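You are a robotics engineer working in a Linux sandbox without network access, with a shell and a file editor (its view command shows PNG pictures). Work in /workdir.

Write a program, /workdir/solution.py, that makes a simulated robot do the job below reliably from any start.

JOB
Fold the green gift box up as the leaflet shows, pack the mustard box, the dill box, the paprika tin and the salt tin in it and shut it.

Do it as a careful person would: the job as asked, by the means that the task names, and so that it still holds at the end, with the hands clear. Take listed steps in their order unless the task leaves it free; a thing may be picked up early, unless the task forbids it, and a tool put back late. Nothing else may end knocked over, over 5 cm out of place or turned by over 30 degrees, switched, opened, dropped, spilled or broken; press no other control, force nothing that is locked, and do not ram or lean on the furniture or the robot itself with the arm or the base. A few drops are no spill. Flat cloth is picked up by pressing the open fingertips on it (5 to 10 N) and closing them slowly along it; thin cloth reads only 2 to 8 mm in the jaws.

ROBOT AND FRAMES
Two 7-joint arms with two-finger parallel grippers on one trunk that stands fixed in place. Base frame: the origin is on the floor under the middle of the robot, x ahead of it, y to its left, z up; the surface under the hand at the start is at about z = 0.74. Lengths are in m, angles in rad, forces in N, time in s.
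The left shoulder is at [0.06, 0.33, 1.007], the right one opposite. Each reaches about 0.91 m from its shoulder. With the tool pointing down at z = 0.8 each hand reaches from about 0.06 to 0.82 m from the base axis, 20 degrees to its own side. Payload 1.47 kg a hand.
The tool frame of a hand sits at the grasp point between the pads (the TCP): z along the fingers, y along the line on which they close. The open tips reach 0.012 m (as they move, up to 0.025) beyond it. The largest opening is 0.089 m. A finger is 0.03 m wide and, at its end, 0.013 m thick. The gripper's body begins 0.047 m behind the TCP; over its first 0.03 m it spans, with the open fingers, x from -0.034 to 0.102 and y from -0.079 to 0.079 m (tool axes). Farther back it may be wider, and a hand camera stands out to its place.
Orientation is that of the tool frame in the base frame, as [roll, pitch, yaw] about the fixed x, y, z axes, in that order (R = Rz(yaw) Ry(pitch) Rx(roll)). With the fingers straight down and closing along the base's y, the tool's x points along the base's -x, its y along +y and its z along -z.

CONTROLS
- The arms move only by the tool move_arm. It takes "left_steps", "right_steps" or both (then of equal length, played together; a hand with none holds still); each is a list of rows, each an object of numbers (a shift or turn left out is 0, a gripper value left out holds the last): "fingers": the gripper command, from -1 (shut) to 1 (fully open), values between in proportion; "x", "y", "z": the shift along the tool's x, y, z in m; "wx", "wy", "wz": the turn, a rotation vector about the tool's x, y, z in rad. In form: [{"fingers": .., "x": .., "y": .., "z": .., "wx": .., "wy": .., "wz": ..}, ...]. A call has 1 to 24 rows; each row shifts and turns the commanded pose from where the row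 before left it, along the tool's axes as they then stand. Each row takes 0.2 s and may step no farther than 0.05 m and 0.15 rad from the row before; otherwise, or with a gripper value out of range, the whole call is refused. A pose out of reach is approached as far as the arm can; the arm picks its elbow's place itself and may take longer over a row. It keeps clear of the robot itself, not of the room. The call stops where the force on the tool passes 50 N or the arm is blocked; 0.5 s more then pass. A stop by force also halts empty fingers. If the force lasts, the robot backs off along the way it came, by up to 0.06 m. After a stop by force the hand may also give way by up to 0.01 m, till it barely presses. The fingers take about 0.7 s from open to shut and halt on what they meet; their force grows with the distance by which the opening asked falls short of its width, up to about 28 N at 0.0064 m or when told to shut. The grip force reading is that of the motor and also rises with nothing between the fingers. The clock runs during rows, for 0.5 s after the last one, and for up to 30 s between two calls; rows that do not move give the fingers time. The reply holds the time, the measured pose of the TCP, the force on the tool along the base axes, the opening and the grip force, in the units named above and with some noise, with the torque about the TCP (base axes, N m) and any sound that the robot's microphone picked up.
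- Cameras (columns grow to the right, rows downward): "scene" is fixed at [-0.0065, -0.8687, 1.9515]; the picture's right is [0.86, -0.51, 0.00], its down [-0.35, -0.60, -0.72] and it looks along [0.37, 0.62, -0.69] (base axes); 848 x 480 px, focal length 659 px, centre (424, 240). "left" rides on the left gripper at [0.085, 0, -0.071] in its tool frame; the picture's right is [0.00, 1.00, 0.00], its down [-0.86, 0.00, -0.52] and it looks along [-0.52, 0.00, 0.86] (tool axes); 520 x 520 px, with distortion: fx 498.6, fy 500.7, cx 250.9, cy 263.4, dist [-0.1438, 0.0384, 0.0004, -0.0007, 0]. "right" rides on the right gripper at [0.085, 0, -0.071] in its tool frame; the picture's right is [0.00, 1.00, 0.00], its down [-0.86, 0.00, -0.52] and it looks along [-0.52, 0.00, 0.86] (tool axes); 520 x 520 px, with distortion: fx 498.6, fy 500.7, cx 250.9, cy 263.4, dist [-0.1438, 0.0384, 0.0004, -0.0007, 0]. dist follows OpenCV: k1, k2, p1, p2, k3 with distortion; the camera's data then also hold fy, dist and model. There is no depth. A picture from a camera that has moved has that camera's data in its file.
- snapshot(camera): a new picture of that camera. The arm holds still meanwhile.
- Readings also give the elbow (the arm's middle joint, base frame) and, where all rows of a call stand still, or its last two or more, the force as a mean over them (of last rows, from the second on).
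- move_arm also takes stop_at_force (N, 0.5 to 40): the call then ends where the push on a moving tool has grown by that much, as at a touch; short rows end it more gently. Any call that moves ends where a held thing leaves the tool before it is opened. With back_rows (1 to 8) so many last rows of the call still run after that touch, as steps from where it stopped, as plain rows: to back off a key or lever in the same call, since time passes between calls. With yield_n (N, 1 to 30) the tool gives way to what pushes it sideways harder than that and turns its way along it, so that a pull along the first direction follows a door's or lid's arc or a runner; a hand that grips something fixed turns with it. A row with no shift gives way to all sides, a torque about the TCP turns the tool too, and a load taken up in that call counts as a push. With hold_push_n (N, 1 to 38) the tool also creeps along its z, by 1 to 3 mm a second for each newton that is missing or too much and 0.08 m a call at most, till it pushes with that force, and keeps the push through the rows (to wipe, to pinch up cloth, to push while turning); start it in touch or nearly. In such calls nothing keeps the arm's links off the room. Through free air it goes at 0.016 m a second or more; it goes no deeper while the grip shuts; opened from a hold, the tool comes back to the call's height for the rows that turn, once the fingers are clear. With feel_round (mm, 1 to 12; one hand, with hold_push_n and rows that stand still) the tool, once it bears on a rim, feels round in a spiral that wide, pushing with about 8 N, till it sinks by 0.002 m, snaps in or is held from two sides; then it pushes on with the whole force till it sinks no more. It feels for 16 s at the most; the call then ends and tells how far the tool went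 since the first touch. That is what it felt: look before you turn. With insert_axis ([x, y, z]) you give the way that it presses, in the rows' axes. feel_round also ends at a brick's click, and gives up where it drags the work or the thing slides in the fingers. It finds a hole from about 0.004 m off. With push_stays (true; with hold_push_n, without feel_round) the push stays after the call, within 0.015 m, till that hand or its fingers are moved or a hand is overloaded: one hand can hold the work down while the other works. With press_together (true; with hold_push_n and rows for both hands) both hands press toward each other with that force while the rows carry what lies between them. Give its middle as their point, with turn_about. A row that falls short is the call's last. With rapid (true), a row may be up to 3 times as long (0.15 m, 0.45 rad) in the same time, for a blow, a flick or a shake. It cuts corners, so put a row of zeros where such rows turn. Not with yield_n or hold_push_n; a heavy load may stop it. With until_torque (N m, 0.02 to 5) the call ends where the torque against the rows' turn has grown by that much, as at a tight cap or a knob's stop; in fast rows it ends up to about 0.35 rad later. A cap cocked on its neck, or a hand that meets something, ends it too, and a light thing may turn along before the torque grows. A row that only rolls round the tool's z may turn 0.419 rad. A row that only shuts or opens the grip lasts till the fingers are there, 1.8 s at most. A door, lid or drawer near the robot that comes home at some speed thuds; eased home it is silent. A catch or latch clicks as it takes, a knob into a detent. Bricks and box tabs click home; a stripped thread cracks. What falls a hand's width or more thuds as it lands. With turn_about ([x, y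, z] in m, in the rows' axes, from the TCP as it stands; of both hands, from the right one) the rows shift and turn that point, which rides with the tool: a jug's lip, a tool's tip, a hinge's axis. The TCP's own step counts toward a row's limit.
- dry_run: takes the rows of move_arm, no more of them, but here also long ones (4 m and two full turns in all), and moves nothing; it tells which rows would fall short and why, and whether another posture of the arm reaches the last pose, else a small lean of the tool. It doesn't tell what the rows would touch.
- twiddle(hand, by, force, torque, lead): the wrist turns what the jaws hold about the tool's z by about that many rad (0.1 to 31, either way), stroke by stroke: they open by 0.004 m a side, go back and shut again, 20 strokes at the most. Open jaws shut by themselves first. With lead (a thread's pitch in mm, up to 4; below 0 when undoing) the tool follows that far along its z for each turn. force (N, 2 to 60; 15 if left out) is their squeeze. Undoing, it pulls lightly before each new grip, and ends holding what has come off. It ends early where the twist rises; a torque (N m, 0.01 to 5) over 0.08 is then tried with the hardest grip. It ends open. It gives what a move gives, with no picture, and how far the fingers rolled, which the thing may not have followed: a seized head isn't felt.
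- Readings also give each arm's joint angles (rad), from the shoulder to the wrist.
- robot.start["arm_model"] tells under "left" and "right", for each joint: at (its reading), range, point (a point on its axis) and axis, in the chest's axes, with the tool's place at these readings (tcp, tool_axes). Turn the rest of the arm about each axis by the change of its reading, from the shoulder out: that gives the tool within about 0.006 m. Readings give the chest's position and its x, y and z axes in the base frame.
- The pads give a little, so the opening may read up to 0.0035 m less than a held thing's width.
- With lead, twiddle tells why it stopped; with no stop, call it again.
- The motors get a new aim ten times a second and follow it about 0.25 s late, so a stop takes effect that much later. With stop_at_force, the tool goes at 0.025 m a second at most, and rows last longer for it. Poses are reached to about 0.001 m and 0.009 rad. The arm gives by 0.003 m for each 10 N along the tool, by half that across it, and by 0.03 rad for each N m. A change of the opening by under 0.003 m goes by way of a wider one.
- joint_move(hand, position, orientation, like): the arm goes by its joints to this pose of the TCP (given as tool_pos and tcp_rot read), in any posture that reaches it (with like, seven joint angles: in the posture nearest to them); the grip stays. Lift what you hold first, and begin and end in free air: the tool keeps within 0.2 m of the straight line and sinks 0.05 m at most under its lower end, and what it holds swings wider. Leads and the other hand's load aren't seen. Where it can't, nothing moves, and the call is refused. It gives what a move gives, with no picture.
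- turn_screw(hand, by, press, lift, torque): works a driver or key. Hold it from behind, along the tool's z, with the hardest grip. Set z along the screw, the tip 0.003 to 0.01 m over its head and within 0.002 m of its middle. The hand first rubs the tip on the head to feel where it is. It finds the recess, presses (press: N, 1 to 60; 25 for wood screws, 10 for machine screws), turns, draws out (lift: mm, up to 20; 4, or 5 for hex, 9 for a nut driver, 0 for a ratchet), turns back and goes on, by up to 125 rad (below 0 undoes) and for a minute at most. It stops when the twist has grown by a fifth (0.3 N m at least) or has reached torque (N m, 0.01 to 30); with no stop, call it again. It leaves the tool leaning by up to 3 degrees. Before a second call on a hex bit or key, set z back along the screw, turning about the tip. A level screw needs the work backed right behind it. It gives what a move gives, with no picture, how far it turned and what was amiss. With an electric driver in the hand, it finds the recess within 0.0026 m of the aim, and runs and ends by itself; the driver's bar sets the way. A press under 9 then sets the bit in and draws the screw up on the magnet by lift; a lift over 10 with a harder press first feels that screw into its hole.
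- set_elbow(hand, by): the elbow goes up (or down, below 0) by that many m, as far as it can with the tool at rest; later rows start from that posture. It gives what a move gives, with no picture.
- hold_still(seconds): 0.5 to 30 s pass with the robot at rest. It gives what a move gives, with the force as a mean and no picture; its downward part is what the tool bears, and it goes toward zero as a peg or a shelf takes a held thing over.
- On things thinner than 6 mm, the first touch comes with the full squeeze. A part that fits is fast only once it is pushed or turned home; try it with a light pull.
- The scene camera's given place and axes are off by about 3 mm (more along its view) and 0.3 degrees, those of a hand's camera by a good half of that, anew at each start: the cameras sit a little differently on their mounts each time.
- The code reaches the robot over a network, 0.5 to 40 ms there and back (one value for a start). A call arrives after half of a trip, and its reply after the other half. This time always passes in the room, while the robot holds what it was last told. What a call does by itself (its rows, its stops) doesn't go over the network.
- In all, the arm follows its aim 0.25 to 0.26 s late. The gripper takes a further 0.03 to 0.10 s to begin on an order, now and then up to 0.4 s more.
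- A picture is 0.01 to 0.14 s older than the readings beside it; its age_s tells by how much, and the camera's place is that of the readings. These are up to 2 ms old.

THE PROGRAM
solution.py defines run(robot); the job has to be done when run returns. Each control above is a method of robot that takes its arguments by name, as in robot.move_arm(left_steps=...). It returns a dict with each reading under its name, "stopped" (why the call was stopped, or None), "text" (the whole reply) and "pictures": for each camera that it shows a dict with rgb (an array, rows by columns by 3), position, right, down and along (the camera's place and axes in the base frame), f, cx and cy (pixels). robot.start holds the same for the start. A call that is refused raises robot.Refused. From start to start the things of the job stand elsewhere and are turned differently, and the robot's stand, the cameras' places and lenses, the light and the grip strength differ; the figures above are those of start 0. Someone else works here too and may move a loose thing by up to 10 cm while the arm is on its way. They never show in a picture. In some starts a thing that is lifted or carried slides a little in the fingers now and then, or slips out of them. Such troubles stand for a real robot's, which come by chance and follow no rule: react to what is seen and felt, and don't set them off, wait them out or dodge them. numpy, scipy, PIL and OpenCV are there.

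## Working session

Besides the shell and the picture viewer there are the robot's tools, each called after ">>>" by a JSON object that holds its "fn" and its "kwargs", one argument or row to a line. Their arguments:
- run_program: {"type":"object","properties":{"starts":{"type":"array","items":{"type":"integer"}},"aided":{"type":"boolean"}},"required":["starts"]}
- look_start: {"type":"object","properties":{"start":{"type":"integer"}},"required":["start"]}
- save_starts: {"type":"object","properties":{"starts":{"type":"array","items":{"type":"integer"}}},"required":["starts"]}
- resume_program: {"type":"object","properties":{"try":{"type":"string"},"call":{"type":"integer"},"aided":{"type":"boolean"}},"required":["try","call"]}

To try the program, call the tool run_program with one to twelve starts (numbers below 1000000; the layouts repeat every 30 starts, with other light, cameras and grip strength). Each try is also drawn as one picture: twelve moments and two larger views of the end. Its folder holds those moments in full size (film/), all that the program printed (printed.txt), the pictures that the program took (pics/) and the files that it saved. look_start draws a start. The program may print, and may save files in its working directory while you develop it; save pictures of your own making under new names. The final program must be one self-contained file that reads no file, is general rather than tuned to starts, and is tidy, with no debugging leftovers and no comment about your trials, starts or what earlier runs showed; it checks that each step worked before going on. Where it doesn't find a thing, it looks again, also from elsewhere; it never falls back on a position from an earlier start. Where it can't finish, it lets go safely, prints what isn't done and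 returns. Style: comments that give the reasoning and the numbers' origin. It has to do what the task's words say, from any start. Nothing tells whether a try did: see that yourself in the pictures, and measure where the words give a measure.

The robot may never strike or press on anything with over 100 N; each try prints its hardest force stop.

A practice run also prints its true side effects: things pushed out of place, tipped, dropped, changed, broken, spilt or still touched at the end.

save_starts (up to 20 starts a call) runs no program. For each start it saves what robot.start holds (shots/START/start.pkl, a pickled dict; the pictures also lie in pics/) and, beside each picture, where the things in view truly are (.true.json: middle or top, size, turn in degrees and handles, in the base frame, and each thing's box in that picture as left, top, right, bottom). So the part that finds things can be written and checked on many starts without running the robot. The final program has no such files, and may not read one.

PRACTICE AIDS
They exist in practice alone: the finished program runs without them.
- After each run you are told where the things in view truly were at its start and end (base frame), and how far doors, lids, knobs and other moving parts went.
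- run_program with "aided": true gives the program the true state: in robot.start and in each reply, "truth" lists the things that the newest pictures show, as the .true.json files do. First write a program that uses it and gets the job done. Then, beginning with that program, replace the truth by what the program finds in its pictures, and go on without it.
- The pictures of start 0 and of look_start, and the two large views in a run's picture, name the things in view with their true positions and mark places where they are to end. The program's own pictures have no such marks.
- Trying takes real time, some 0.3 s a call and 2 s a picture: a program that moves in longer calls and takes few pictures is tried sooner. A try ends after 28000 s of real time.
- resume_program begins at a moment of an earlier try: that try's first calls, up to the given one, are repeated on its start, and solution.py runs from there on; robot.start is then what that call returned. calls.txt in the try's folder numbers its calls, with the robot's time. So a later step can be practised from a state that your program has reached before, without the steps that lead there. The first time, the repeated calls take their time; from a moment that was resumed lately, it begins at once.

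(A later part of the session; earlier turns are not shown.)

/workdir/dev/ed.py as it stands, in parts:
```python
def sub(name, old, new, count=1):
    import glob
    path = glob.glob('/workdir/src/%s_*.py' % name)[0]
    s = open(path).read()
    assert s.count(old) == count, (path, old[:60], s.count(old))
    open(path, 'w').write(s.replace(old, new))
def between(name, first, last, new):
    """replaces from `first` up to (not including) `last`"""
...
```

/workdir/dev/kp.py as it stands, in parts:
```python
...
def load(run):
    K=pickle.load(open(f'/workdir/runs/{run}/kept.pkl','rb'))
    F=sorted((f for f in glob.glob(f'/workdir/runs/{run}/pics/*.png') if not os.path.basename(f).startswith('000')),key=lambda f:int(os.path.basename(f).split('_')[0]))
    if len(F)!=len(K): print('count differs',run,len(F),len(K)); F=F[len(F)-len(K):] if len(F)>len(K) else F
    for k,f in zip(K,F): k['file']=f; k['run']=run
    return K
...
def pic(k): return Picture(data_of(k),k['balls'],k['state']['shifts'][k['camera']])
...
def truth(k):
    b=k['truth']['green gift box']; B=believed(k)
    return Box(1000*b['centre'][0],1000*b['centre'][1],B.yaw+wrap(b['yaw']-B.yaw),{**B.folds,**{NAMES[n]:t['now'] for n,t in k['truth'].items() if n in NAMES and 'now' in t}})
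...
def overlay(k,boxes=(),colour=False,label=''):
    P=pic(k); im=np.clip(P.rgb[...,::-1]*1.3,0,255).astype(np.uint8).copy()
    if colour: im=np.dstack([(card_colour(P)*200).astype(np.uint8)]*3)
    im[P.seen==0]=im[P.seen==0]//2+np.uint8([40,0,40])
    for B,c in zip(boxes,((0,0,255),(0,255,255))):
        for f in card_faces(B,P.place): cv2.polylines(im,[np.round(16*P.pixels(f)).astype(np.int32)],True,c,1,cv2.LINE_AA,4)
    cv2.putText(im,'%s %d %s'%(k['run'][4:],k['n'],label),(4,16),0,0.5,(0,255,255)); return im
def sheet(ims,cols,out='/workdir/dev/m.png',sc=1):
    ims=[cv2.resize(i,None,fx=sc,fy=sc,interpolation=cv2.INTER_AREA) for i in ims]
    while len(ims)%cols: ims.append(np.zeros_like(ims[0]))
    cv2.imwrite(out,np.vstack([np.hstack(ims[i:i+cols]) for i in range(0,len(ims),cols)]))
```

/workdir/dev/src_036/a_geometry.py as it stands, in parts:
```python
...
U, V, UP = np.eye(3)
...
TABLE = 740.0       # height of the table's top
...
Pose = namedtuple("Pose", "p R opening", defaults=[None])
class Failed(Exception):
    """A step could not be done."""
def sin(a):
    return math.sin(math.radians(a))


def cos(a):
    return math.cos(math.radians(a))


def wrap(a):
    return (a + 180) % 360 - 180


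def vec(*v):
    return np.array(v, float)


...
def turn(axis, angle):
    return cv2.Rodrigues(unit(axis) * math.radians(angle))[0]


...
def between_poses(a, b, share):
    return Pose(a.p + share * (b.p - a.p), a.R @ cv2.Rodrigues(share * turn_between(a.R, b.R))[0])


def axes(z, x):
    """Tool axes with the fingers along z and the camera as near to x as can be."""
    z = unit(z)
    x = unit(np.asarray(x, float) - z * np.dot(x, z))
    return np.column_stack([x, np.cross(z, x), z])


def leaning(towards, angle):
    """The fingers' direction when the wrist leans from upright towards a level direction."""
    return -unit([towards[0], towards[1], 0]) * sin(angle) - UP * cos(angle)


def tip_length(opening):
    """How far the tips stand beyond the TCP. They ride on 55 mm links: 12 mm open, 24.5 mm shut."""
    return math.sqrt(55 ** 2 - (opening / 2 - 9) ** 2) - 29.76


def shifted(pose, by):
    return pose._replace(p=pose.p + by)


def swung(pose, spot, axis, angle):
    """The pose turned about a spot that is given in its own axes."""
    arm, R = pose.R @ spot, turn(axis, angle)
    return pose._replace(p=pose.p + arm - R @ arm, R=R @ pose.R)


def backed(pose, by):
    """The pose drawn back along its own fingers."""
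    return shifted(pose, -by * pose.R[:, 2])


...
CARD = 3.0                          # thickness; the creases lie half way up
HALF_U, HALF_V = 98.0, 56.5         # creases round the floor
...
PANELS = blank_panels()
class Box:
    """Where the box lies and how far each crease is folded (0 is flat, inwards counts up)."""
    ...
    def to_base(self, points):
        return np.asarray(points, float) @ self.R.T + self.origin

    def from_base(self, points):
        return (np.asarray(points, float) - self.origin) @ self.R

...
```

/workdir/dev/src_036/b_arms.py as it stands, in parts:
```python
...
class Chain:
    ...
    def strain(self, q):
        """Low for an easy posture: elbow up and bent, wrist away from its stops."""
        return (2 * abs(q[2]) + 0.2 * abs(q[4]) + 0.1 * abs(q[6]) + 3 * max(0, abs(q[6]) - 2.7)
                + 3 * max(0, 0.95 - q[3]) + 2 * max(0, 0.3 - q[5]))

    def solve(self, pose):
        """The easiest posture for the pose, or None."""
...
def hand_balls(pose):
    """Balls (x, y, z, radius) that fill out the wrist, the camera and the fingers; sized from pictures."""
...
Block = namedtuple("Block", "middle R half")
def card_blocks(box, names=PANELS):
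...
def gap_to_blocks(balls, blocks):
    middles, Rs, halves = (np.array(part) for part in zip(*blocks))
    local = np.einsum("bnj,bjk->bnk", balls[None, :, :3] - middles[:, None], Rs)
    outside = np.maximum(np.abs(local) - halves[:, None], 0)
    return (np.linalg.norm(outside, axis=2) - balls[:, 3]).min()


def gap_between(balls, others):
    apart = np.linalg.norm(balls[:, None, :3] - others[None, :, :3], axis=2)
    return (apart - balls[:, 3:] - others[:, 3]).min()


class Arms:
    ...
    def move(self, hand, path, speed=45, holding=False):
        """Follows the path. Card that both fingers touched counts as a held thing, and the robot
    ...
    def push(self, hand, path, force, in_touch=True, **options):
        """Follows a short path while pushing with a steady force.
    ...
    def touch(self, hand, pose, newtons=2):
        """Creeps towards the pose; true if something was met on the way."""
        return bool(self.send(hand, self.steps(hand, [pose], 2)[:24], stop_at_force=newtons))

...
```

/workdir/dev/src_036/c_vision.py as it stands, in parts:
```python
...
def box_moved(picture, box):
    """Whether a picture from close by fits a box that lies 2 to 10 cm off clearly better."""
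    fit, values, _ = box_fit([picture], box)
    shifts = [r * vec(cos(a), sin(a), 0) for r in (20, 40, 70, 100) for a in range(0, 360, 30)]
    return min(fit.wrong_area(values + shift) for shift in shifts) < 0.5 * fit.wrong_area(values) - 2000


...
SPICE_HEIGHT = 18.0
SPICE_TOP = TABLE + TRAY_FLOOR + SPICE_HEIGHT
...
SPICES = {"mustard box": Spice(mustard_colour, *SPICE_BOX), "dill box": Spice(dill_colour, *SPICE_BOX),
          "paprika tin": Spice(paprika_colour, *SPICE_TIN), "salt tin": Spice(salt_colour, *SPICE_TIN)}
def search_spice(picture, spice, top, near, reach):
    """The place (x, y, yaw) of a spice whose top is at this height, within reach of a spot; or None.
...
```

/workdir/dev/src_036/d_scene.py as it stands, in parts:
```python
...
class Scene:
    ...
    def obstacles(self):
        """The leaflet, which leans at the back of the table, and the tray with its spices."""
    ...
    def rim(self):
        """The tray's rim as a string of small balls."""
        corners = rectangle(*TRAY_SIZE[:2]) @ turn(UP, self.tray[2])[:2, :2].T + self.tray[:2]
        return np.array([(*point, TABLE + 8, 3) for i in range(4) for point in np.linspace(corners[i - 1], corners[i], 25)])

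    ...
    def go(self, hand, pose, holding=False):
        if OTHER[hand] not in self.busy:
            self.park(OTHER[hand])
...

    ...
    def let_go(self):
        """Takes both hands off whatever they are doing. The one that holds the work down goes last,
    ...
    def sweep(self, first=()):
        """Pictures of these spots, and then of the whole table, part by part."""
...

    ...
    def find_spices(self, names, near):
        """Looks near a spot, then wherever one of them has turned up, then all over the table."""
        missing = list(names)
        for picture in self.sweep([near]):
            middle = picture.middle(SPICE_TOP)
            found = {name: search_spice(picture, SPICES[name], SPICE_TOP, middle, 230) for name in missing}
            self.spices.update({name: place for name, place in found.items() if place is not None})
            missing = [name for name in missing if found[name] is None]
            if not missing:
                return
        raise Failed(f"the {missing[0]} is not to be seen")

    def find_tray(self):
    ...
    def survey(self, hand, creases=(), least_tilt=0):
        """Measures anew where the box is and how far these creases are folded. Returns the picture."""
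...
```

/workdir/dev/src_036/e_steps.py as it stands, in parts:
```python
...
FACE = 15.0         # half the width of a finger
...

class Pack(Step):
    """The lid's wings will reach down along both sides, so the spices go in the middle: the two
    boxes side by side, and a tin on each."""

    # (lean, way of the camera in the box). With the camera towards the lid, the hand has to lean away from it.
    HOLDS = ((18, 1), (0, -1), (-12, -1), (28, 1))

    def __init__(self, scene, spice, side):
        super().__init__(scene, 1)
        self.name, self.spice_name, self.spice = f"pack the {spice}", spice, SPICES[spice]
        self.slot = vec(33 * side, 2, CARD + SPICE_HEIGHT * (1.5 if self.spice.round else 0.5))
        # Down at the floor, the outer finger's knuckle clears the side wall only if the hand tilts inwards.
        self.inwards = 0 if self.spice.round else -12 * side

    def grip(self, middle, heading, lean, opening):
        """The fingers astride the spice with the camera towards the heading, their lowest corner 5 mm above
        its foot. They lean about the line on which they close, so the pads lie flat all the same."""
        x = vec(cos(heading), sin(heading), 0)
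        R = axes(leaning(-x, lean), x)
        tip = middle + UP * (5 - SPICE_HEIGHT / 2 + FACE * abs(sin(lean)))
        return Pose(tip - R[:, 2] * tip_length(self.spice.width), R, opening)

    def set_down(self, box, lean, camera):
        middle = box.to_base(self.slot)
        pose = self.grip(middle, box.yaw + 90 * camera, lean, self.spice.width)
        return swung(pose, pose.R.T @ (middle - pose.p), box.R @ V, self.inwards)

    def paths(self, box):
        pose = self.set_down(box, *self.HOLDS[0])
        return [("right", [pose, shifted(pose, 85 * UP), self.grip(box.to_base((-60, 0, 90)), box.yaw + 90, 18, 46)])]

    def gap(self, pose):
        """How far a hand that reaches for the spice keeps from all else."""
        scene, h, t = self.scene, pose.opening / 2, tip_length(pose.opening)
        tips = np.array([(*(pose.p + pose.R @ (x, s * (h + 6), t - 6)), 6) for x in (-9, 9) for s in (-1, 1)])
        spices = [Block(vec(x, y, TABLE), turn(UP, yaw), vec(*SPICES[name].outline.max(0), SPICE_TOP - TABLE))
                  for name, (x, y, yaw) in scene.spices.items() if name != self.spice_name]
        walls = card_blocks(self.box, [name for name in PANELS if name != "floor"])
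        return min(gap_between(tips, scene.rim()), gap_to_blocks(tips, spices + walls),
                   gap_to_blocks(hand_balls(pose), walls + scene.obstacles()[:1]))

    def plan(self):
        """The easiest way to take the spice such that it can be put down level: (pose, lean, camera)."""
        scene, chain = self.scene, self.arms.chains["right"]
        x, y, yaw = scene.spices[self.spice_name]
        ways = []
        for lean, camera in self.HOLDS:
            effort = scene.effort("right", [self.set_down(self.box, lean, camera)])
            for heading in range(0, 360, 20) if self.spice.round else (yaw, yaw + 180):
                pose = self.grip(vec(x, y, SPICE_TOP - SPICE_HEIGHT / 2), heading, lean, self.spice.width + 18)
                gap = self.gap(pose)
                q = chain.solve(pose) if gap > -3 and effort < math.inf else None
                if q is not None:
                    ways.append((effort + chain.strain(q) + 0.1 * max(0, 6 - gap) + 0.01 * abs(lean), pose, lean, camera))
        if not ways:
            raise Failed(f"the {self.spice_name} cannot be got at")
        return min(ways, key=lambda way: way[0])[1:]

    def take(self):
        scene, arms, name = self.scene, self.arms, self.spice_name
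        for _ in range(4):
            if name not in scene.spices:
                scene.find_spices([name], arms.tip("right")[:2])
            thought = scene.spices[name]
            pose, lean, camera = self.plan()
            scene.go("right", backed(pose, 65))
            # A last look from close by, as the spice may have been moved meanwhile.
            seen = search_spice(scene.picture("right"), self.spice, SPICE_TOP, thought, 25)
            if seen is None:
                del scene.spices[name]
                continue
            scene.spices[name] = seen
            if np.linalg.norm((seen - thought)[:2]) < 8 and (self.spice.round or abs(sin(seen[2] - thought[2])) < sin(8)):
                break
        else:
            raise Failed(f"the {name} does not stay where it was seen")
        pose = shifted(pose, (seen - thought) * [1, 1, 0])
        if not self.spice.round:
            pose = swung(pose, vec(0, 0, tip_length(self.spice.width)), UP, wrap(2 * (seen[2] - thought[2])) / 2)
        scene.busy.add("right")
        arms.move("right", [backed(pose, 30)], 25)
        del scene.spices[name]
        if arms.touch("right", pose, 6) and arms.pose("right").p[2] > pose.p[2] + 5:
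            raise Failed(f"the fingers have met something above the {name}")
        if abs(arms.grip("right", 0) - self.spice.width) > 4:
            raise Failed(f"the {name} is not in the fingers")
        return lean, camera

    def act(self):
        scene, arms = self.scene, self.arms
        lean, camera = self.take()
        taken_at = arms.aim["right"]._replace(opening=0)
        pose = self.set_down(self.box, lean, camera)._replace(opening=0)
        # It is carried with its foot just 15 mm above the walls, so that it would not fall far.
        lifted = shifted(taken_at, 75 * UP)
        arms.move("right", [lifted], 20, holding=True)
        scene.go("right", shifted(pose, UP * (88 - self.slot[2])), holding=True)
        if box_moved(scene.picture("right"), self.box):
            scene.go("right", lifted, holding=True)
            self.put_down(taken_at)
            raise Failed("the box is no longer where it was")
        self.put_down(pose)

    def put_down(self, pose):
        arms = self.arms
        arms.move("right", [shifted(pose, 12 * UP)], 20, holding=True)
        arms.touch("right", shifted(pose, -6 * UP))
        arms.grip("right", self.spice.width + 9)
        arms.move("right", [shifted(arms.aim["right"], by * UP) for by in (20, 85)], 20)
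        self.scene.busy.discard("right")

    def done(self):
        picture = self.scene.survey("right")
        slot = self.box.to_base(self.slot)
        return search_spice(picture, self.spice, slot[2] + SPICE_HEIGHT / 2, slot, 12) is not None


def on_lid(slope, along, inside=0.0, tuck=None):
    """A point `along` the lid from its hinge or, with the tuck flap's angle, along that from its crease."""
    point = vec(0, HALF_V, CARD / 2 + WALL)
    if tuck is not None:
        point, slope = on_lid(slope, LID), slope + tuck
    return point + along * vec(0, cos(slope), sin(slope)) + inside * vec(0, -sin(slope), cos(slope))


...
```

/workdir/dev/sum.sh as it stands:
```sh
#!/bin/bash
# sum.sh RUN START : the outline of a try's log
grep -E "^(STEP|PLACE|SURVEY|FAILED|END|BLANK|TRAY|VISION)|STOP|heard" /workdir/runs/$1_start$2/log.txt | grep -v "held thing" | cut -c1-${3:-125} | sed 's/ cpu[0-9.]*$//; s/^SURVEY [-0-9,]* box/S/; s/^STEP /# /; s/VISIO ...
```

```bash
cd /workdir; cat > dev/t_pack.py <<'EOF'
from kp import *
for run in sorted(glob.glob('/workdir/runs/03[46]_start*')):
    run=os.path.basename(run)
    try: K=load(run)
    except Exception as e: continue
    o=[]
    for k in K:
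        if (k['step'] or '').startswith('pack') and 'result' in k and 'done' in k['via']:
            name=k['step'][9:]; B=Box(*k['result']); sp=SPICES[name]; top=TABLE+CARD+18*(2 if sp.round else 1)
            seen=search_spice(pic(k),sp,top,B.origin,75); t=k['truth'].get(name)
            if seen is None or t is None: o.append(name[0]+' none'); continue
            a=B.from_base([*seen[:2],0])[:2]; b=truth(k).from_base(1000*np.array(t['centre']))[:2]
            o.append('%s %d,%d,%d (%d,%d)'%(name[0],*a.round(),wrap(2*(seen[2]-B.yaw-90))/2*(not sp.round),*b.round()))
    if o: print(run,' | '.join(o[:5]))
EOF
cd dev; OMP_NUM_THREADS=1 python t_pack.py
```

```text
034_start0 m -35,3,0 (-33,5) | d 36,2,0 (36,3) | p 33,6,0 (33,7) | s -33,6,0 (-33,5)
034_start16 m -34,3,0 (-34,4) | d 33,6,0 (34,7) | p 35,3,0 (34,3) | s -33,4,0 (-33,4)
034_start2 m -35,1,0 (-34,2) | d 33,3,0 (33,3) | p 31,5,0 (32,4) | s -35,3,0 (-34,3)
034_start29 m -40,6,0 (-39,6) | d 35,3,0 (34,0) | p 32,3,0 (32,1) | s -33,3,0 (-33,3)
034_start3 m -33,5,0 (-33,7) | d 35,4,0 (34,7) | p 35,6,0 (33,7) | s -33,6,0 (-33,6)
034_start5 m -45,9,-1 (-46,8) | d 36,-1,0 (35,-1) | p 35,2,0 (34,2) | s -31,1,0 (-33,1)
036_start0 m -33,3,0 (-32,3) | d 36,5,0 (36,4) | p 33,6,0 (34,4) | s -33,4,0 (-33,4)
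036_start1 m -38,1,0 (-37,2) | d 33,0,0 (34,1) | p 33,0,0 (32,2) | s none | s -33,4,0 (-33,5)
036_start10 m -33,2,0 (-32,3) | d 36,3,0 (36,4) | p 35,3,0 (35,4) | s -33,6,0 (-32,6)
036_start16 m -35,4,0 (-34,6) | d 33,6,0 (35,6) | p 31,5,0 (33,5) | s -33,4,0 (-32,4)
036_start20 m -40,7,1 (-39,5) | d 54,4,0 (54,2) | p 18,6,0 (25,4) | s -31,5,0 (-32,3)
036_start25 m none | m none | m none
036_start3 m -33,6,0 (-34,7) | d 34,5,0 (34,6) | p 33,4,0 (33,5) | s -33,6,0 (-33,5)
036_start6 m -46,10,-1 (-45,9) | d 35,2,0 (35,1) | p 33,2,0 (33,0) | s -33,2,0 (-32,0)
```

```bash
cd /workdir; awk '/^STEP pack the salt/{p=1} /^STEP bend/{p=0} p' runs/036_start1/log.txt | cut -c1-130; for s in 0 1 3 16 20 10 6 25; do dev/sum.sh 036 $s | grep -E "FAILED|VERR|STOP|row" | cut -c1-330 | sed "s/^/$s: /"; done
```

```text
STEP pack the salt tin call 308 cpu60
309 t669 move<travel:1549 r 463,73,77 F 0,0,0 o64 H1 box 1,-1,0,0 
310 snap right picture_<take 
311 t671 move<take:1549 r 463,74,43 F -1,0,0 o64 H0 box 1,-1,0,0 s@394,51,13/0
312 t675 touch<take:1549 r 462,73,12 F 0,1,0 o64 H-0 box 1,-1,0,0 
313 t676 move<grip:1549 r 463,73,8 F 0,0,0 o0 H0 box 1,-1,0,0 
FAILED the salt tin is not in the fingers
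314 t677 move<withdraw:0 r 462,73,107 F -1,-1,0 o0 H0 box 1,-1,0,0 
315 t682 move<travel:0 r 21,41,415 F 0,0,-1 o89 H-0 box 1,-1,0,0 
316 snap right picture_<look_at 
SURVEY 480,132,-90 box 0,-1,0,0 l=-39(-38) cpu0.6
317 t684 move<travel:1549 r 42,20,315 F -1,-1,1 o89 H1 box 0,-1,0,0 
318 snap right picture_<look_at 
319 t690 move<travel:1549 r 338,113,314 F 0,0,-1 o89 H0 box 0,-1,0,0 
320 snap right picture_<look_at 
321 t696 move<travel:1549 r 394,52,77 F 0,0,0 o64 H-0 box 0,-1,0,0 
322 snap right picture_<take 
323 t697 move<take:1549 r 394,53,42 F 0,1,0 o64 H0 box 0,-1,0,0 
324 t701 touch<take:1549 r 394,53,11 F 1,0,0 o64 H1 box 0,-1,0,0 
325 t703 move<grip:1549 r 394,53,8 F 1,0,0 o46 H0 box 0,-1,0,0 
326 t704 move<act:1554 r 394,52,83 F 1,-1,0 o46 H-0 box 0,-1,0,0 s@394,51,88/0
327 t710 move<travel:1555 r 160,45,173 F 0,0,0 o46 H-0 box 0,-1,0,0 s@161,46,178/1
328 t714 move<travel:1555 r -33,2,83 F 0,0,0 o46 H1 box 0,-1,0,0 s@-33,3,88/0
329 snap right picture_<act 
330 t716 move<put_down:1560 r -33,2,38 F 0,0,-1 o46 H-0 box 0,-1,0,0 s@-33,3,43/0
331 t718 touch<put_down:1560 r -33,2,25 F 0,0,0 o46 H-0 box 0,-1,0,0 s@-33,4,30/0
332 t719 move<grip:1560 r -33,2,26 F -1,0,1 o55 H-1 box 0,-1,0,0 
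333 t720 move<put_down:1560 r -33,2,112 F 0,0,0 o55 H0 box 0,-1,0,0 
334 t726 move<travel:0 r 21,42,413 F 1,0,1 o88 H-1 box 0,-1,0,0 
335 snap right picture_<look_at 
SURVEY 480,132,-90 box 0,-1,0,0 l=-39(-38) cpu0.7
0: # raise the front wall call 18 | FAILED the front wall's edge has slipped off the fingers | S 0,-1,0,0 fw=3(4) lfe=-1(-0) rfe=1(0) | S -1,-1,0,0 fw=89(88) lfe=-25(-25) rfe=-28(-25)
0: # lift the right side wall call 172 | S 0,0,0,0 row=41(?) l=-37(-38)
0: # roll the right side wall over the ears call 186 |  click, click | S -1,-1,0,0 row=89(?) riw=98(100) l=-39(-38)
1: # raise the front wall call 20 |  row 7 (left hand): the force on the tool passed its limit at 50 N (the readings are from  | S 0,0,0,0 fw=87(88) lfe=-16(-16) rfe=-16(-16)
1: # lift the right side wall call 165 | S 3,-2,0,0 row=40(?) l=-38(-37)
1: # roll the right side wall over the ears call 179 |  click, click | S 0,-1,0,0 row=89(90) riw=98(96) l=-39(-37)
1: # pack the salt tin call 308 | FAILED the salt tin is not in the fingers | S 0,-1,0,0 l=-39(-38) | S 0,-1,0,0 l=-39(-38)
3: # lift the right side wall call 156 | S 0,-1,0,0 row=41(?) l=-39(-39)
3: # roll the right side wall over the ears call 170 |  click, click | S 1,-1,0,0 row=89(?) riw=98(95) l=-41(-39)
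16: # lift the right side wall call 156 | S -1,-2,0,0 row=42(?) l=-37(-39)
16: # roll the right side wall over the ears call 170 |  click, click | S 0,-2,0,0 row=89(?) riw=98(96) l=-39(-39)
16: # bend the lid's wings and tuck flap call 302 | S 1,-6,0,0 llw=105(103) rlw=106(104) tf=61(62) l=9(7) | VERR None {}
20: # raise the front wall call 18 |  row 7 (left hand): the force on the tool passed its limit at 50 N (the readings are from  | S 1,-1,0,0 fw=88(88) lfe=-18(-17) rfe=-17(-17)
20: # lift the right side wall call 155 | S 2,-1,0,0 row=41(?) l=-43(-39)
20: # roll the right side wall over the ears call 169 |  click, click | S 1,-2,0,0 row=89(?) riw=98(96) l=-44(-39)
20: # shut the lid call 324 | S 0,-2,-1,0 l=99(79) tf=89(98) llw=103(103) rlw=103(?) | VERR None {'lid': 78.8} | S 1,1,-1,0 l=92(80) tf=90(98) llw=103(103) rlw=103(?) | END
10: # raise the front wall call 17 | FAILED the front wall's edge has slipped off the fingers | S -1,0,0,0 fw=3(3) lfe=-1(0) rfe=1(0) | S -1,0,0,0 fw=89(89) lfe=-22(-21) rfe=-21(-21)
10: # lift the right side wall call 172 | PLACE 561,260,-90 | S 0,-1,0,0 l=-39(-37) | S -1,-2,0,0 row=40(?) l=-39(-37)
10: # roll the right side wall over the ears call 201 |  click, click | S 0,-2,0,0 row=89(?) riw=98(96) l=-39(-37)
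10: # bend the lid's wings and tuck flap call 326 | S 0,-7,0,0 llw=106(103) rlw=105(104) tf=61(62) l=11(8) | VERR None {}
6: # lift the right side wall call 175 | S -1,0,0,0 row=42(?) l=-41(-38)
6: # roll the right side wall over the ears call 189 |  click, click | S -1,0,1,0 row=89(?) riw=98(97) l=-42(-38)
25: # raise the front wall call 18 | S 0,0,0,0  | S -1,0,0,0  | S 0,0,-1,0  |  row 12 (right hand): the arm was blocked; the commanded pose is now the measured one | S 0,-1,0,0 fw=85(85) lfe=-12(-12) rfe=-23(-22)
25: # lift the right side wall call 193 | PLACE 578,380,-90 | S 0,-1,0,0 l=-51(-39) | S 1,-2,0,0 row=40(?) l=-52(-39)
25: # roll the right side wall over the ears call 223 | PLACE 578,200,-75 | S 0,-2,0,0 l=-54(-39) | VERR None {'lid': -38.9} |  click, click | S -1,-3,0,0 row=90(90) riw=98(99) l=-49(-39)
25: # roll the left side wall over the ears call 276 |  row 4 (right hand): the force on the tool passed its limit at 50 N (the readings are from |  click, click | S 0,-2,0,0 low=88(?) liw=98(99) l=-47(-39)
25: # pack the mustard box call 295 | FAILED the mustard box cannot be got at | S -1,1,0,0 l=-52(-39) | PLACE 578,160,-90 | S 1,-4,0,0 l=-47(-39) | FAILED the mustard box cannot be got at | S 1,-3,0,0 l=-47(-39) | FAILED the mustard box cannot be got at | S 1,-3,0,0 l=-48(-39) | FAILED the mustard box cannot be got at | S 0,-3,0,0 l
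```

```bash
cd /workdir/dev; cat > /tmp/v.py <<'EOF'
import sys; sys.path.insert(0,'/workdir/dev')
from kp import *
K=[k for k in load('036_start25') if 'result' in k]
for k in K: print(k['n'],k['step'],'%.0f'%k['result'][3].get('lid',0),'%.0f'%truth(k).folds.get('lid',0),'%.0f %.0f'%(k['result'][3].get('back',0),truth(k).folds.get('back',0)))
sel=[K[i] for i in (8,11,15)]
sheet([overlay(k,(Box(*k['result']),truth(k))) for k in sel]+[overlay(k,(),True) for k in sel],3,sc=0.8)
EOF
OMP_NUM_THREADS=1 python /tmp/v.py | head -22 | paste - -
```

```text
27 raise the front wall 0 0 0 -0	35 raise the front wall 0 0 0 -0
44 raise the front wall 0 -0 0 0	74 raise the front wall 0 -0 0 0
83 lift the back wall 0 0 0 0	104 lift the back wall 0 1 36 36
124 crease the back wall -30 -34 92 93	133 fold in the left ears -41 -35 92 88
158 fold in the left ears -36 -36 92 92	170 fold in the right ears -41 -36 92 90
193 fold in the right ears -38 -38 92 92	204 lift the right side wall -51 -39 92 86
223 lift the right side wall -52 -39 92 86	235 roll the right side wall over the ears -54 -39 92 84
256 roll the right side wall over the ears -49 -39 92 86	276 lift the left side wall -48 -39 91 86
295 roll the left side wall over the ears -47 -39 91 86	302 pack the mustard box -52 -39 91 86
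311 pack the mustard box -47 -39 91 86	313 pack the mustard box -47 -39 91 86
315 pack the mustard box -48 -39 91 86	
```

View /workdir/dev/m.png

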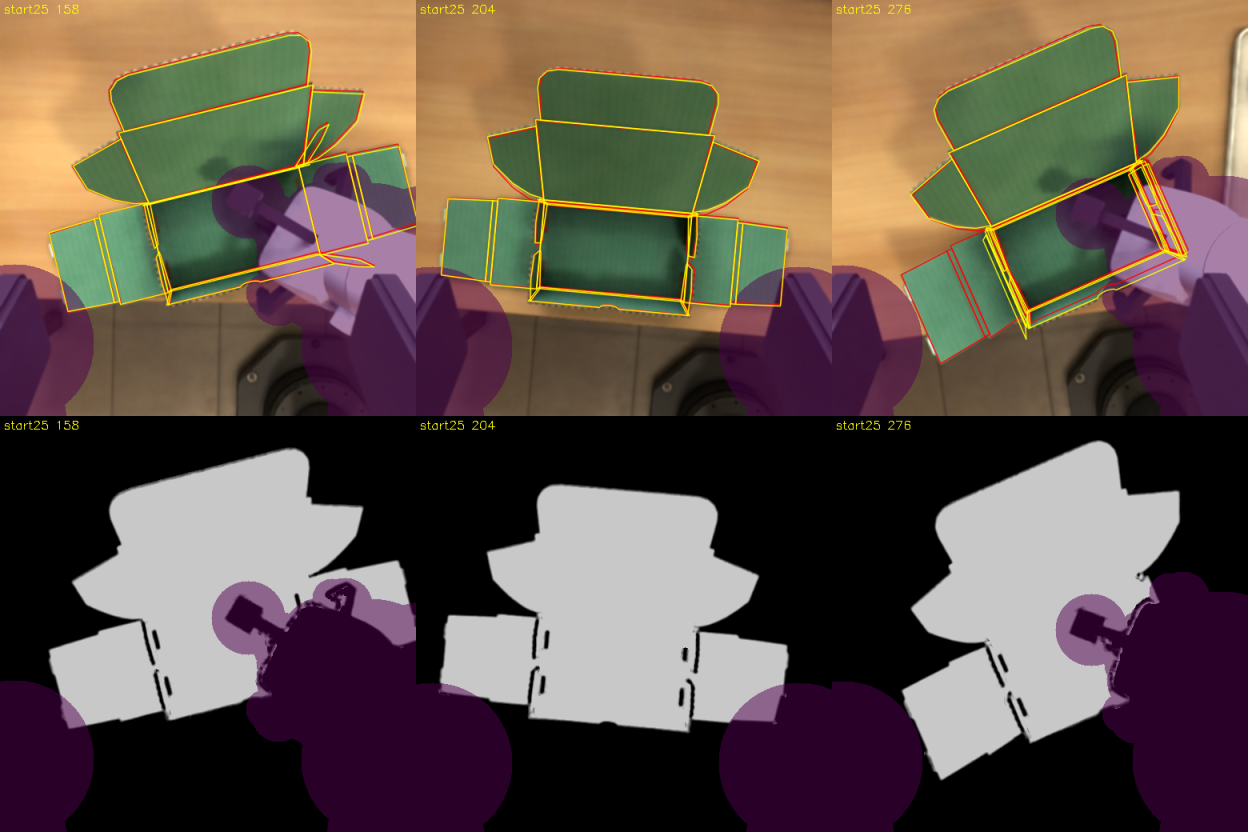

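```bash
cd /workdir/dev; python - <<'EOF'
from ed import *
between('e','class Pack(Step):','def on_lid(','''class Pack(Step):
    """The lid's wings will reach down along both sides, so the spices go in the middle: the two
    boxes side by side, and a tin on each."""

    # (lean, way of the camera in the box). With the camera towards the lid, the hand has to lean away from it.
    HOLDS = ((18, 1), (0, -1), (-12, -1), (28, 1))

    def __init__(self, scene, spice, side):
        super().__init__(scene, 1)
        self.name, self.spice_name, self.spice = f"pack the {spice}", spice, SPICES[spice]
        self.slot = vec(33 * side, 2, CARD + SPICE_HEIGHT * (2 if self.spice.round else 1))     # of its top
        # Down at the floor, the outer finger's knuckle clears the side wall only if the hand tilts inwards.
        self.inwards = 0 if self.spice.round else -12 * side
        self.in_box = False

    @property
    def top(self):
        return TABLE + self.slot[2] if self.in_box else SPICE_TOP

    def grip(self, top, heading, lean, opening, depth=13):
        """The fingers astride the spice with the camera towards the heading, their lowest corner that deep below
        its top. They lean about the line on which they close, so the pads lie flat all the same."""
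        x = vec(cos(heading), sin(heading), 0)
        R = axes(leaning(-x, lean), x)
        tip = top + UP * (FACE * abs(sin(lean)) - depth)
        return Pose(tip - R[:, 2] * tip_length(min(opening, self.spice.width)), R, opening)

    def set_down(self, box, lean, camera):
        # The full squeeze comes 6.4 mm short of the width. Fingers told to shut would flick a spice that slips out.
        pose = self.grip(box.to_base(self.slot), box.yaw + 90 * camera, lean, self.spice.width)
        middle = box.to_base(self.slot - UP * SPICE_HEIGHT / 2)
        return swung(pose, pose.R.T @ (middle - pose.p), box.R @ V, self.inwards)._replace(opening=self.spice.width - 9)

    def paths(self, box):
        pose = self.set_down(box, *self.HOLDS[0])
        return [("right", [pose, shifted(pose, 85 * UP), self.grip(box.to_base((-60, 0, 100)), box.yaw + 90, 18, 46)])]

    def gap(self, balls):
        """How far the balls keep from the tray's rim, the other spices and the box's walls."""
        scene = self.scene
        spices = [Block(vec(x, y, TABLE), turn(UP, yaw), vec(*SPICES[name].outline.max(0), SPICE_TOP - TABLE))
                  for name, (x, y, yaw) in scene.spices.items() if name != self.spice_name]
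        return min(gap_between(balls, scene.rim()), gap_to_blocks(balls, spices + card_blocks(self.box, list(PANELS)[1:])))

    def plan(self, place, opening, depth=13):
        """The easiest way to a spice at that place by which it could be put down level: (pose, lean, camera) or None."""
        chain, blocks = self.arms.chains["right"], card_blocks(self.box, list(PANELS)[1:]) + self.scene.obstacles()[:1]
        tips = [(x, s * (opening / 2 + 6), tip_length(opening) - 6) for x in (-9, 9) for s in (-1, 1)]
        ways = []
        for lean, camera in self.HOLDS:
            effort = self.scene.effort("right", [self.set_down(self.box, lean, camera)])
            for heading in range(0, 360, 20) if self.spice.round else (place[2], place[2] + 180):
                pose = self.grip(vec(*place[:2], self.top), heading, lean, opening, depth)
                gap = min(self.gap(np.c_[tips @ pose.R.T + pose.p, [6] * 4]), gap_to_blocks(hand_balls(pose), blocks))
                q = chain.solve(pose) if gap > -3 and effort < math.inf else None
                if q is not None:
                    ways.append((effort + chain.strain(q) + 0.1 * max(0, 6 - gap) + 0.01 * abs(lean), pose, lean, camera))
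        return min(ways, key=lambda way: way[0])[1:] if ways else None

    def free_place(self, place):
        """The nearest place at which the spice lies free and can be taken."""
        along = vec(cos(place[2]), sin(place[2]), 0) * (self.spice.outline[:, 0].max() - self.spice.width / 2)
        for distance, angle in itertools.product((18, 30, 42), range(0, 360, 30)):
            goal = place + distance * vec(cos(angle), sin(angle), 0)
            body = np.array([(*(goal + s * along)[:2], TABLE + 8, self.spice.width / 2) for s in (-1, 1)])
            if self.gap(body) > 3 and self.plan(goal, self.spice.width + 30):
                return goal
        raise Failed(f"the {self.spice_name} cannot be got at")

    def drag(self, place, goal):
        """Moves the spice with the fingertips pressed lightly on its top."""
        scene, arms, way = self.scene, self.arms, self.plan(place, 12, 0)
        if way is None:
            raise Failed(f"the {self.spice_name} cannot be got at")
        scene.go("right", shifted(way[0], 60 * UP))
        scene.busy.add("right")
        arms.move("right", [shifted(way[0], 6 * UP)], 20)
        arms.push("right", [arms.aim["right"]] * 8, -3 * UP)
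        angle = 0 if self.spice.round else wrap(2 * (goal[2] - place[2])) / 2
        end = swung(shifted(arms.aim["right"], (goal - place) * [1, 1, 0]), vec(0, 0, tip_length(12)), UP, angle)
        arms.push("right", [between_poses(arms.aim["right"], end, k / 12) for k in range(1, 13)], -3 * UP)
        self.rise()

    def rise(self):
        self.arms.move("right", [shifted(self.arms.aim["right"], by * UP) for by in (20, 85)], 20)
        self.scene.busy.discard("right")

    def take(self):
        """Ends with the spice in the fingers. Returns the lean and the way of the camera."""
        scene, arms, name = self.scene, self.arms, self.spice_name
        for _ in range(5):
            if name not in scene.spices:
                self.in_box = False
                scene.find_spices([name], arms.tip("right")[:2])
            thought = scene.spices.pop(name)
            way = self.plan(thought, self.spice.width + 18)
            if way is None:
                self.drag(thought, self.free_place(thought))
                continue
            pose, lean, camera = way
            scene.go("right", backed(pose, 65))
            # A last look from close by, as the spice may have been moved meanwhile.
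            seen = search_spice(scene.picture("right"), self.spice, self.top, thought, 25)
            if seen is not None:
                angle = 0 if self.spice.round else wrap(2 * (seen[2] - thought[2])) / 2
                if np.linalg.norm((seen - thought)[:2]) < 8 and abs(angle) < 8:
                    break
                scene.spices[name] = seen
        else:
            raise Failed(f"the {name} does not stay where it was seen")
        pose = swung(shifted(pose, (seen - thought) * [1, 1, 0]), vec(0, 0, tip_length(self.spice.width)), UP, angle)
        scene.busy.add("right")
        arms.move("right", [backed(pose, 30)], 25)
        if arms.touch("right", pose, 6):    # the fingers have met something on their way down
            arms.move("right", [backed(arms.aim["right"], 3)])
        if abs(arms.grip("right", self.spice.width - 9) - self.spice.width) > 4:
            raise Failed(f"the {name} is not in the fingers")
        return lean, camera

    def act(self):
        scene, arms, box = self.scene, self.arms, self.box
        scene.let_go()
        if self.in_box and not self.spice.round:    # down there the fingers have no room round it
            self.drag(scene.spices[self.spice_name], vec(*box.to_base(self.slot)[:2], box.yaw + 90))
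            return
        pose = self.set_down(self.box, *self.take())
        taken_at = arms.aim["right"]._replace(opening=pose.opening)
        # It is carried with its foot just 15 mm above the walls, so that it would not fall far,
        # and comes in over the right wall, past the lid's wing.
        lifted, above = shifted(taken_at, 75 * UP), shifted(pose, UP * (97 - self.slot[2]))
        beside = shifted(above, box.R @ U * (200 - self.slot[0]))
        arms.move("right", [lifted], 20, holding=True)
        scene.go("right", beside, holding=True)
        arms.move("right", [above], 30, holding=True)
        if box_moved(scene.picture("right"), box):
            scene.go("right", lifted, holding=True)
            self.put_down(taken_at)
            raise Failed("the box is no longer where it was")
        self.put_down(pose)

    def put_down(self, pose):
        arms = self.arms
        arms.move("right", [shifted(pose, 12 * UP)], 20, holding=True)
        arms.touch("right", shifted(pose, -6 * UP))
        arms.grip("right", self.spice.width + 9)
        self.rise()

    def done(self):
        """Within 9 mm of its slot, a spice leaves room for the wing and the next finger, and bears a tin."""
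        scene, picture = self.scene, self.scene.survey("right")
        seen = search_spice(picture, self.spice, TABLE + self.slot[2], self.box.origin, 90)
        self.in_box = seen is not None and all(np.abs(self.box.from_base(seen)[:2]) < (HALF_U, HALF_V))
        if not self.in_box:
            return False
        askew = not self.spice.round and abs(cos(seen[2] - self.box.yaw)) > sin(12)
        if askew or np.abs(self.box.from_base(seen) - self.slot - 2 * V)[:2].max() > 9:
            scene.spices[self.spice_name] = seen
            return False
        scene.spices.pop(self.spice_name, None)
        return True


''')
sub('d','''        missing = list(names)
        for picture in self.sweep([near]):
            middle = picture.middle(SPICE_TOP)
            found = {name: search_spice(picture, SPICES[name], SPICE_TOP, middle, 230) for name in missing}
            self.spices.update({name: place for name, place in found.items() if place is not None})
            missing = [name for name in missing if found[name] is None]
            if not missing:
                return
''','''        for picture in self.sweep([near]):
            for name in {*names, *self.spices}:
                place = search_spice(picture, SPICES[name], SPICE_TOP, picture.middle(SPICE_TOP), 230)
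                if place is not None:
                    self.spices[name] = place
            missing = [name for name in names if name not in self.spices]
            if not missing:
                return
''')
EOF
grep -n "Looks near a spot" -A14 ../src/d_scene.py
```

```text
151:        """Looks near a spot, then wherever one of them has turned up, then all over the table."""
152-        for picture in self.sweep([near]):
153-            for name in {*names, *self.spices}:
154-                place = search_spice(picture, SPICES[name], SPICE_TOP, picture.middle(SPICE_TOP), 230)
155-                if place is not None:
156-                    self.spices[name] = place
157-            missing = [name for name in names if name not in self.spices]
158-            if not missing:
159-                return
160-        raise Failed(f"the {missing[0]} is not to be seen")
161-
162-    def find_tray(self):
163-        """Finds the spices, which are first sought beside the blank, and the tray round them."""
164-        self.find_spices(SPICES, (self.edge + 230, self.box.y - 400))
165-        middle = np.mean([place[:2] for place in self.spices.values()], axis=0)
```

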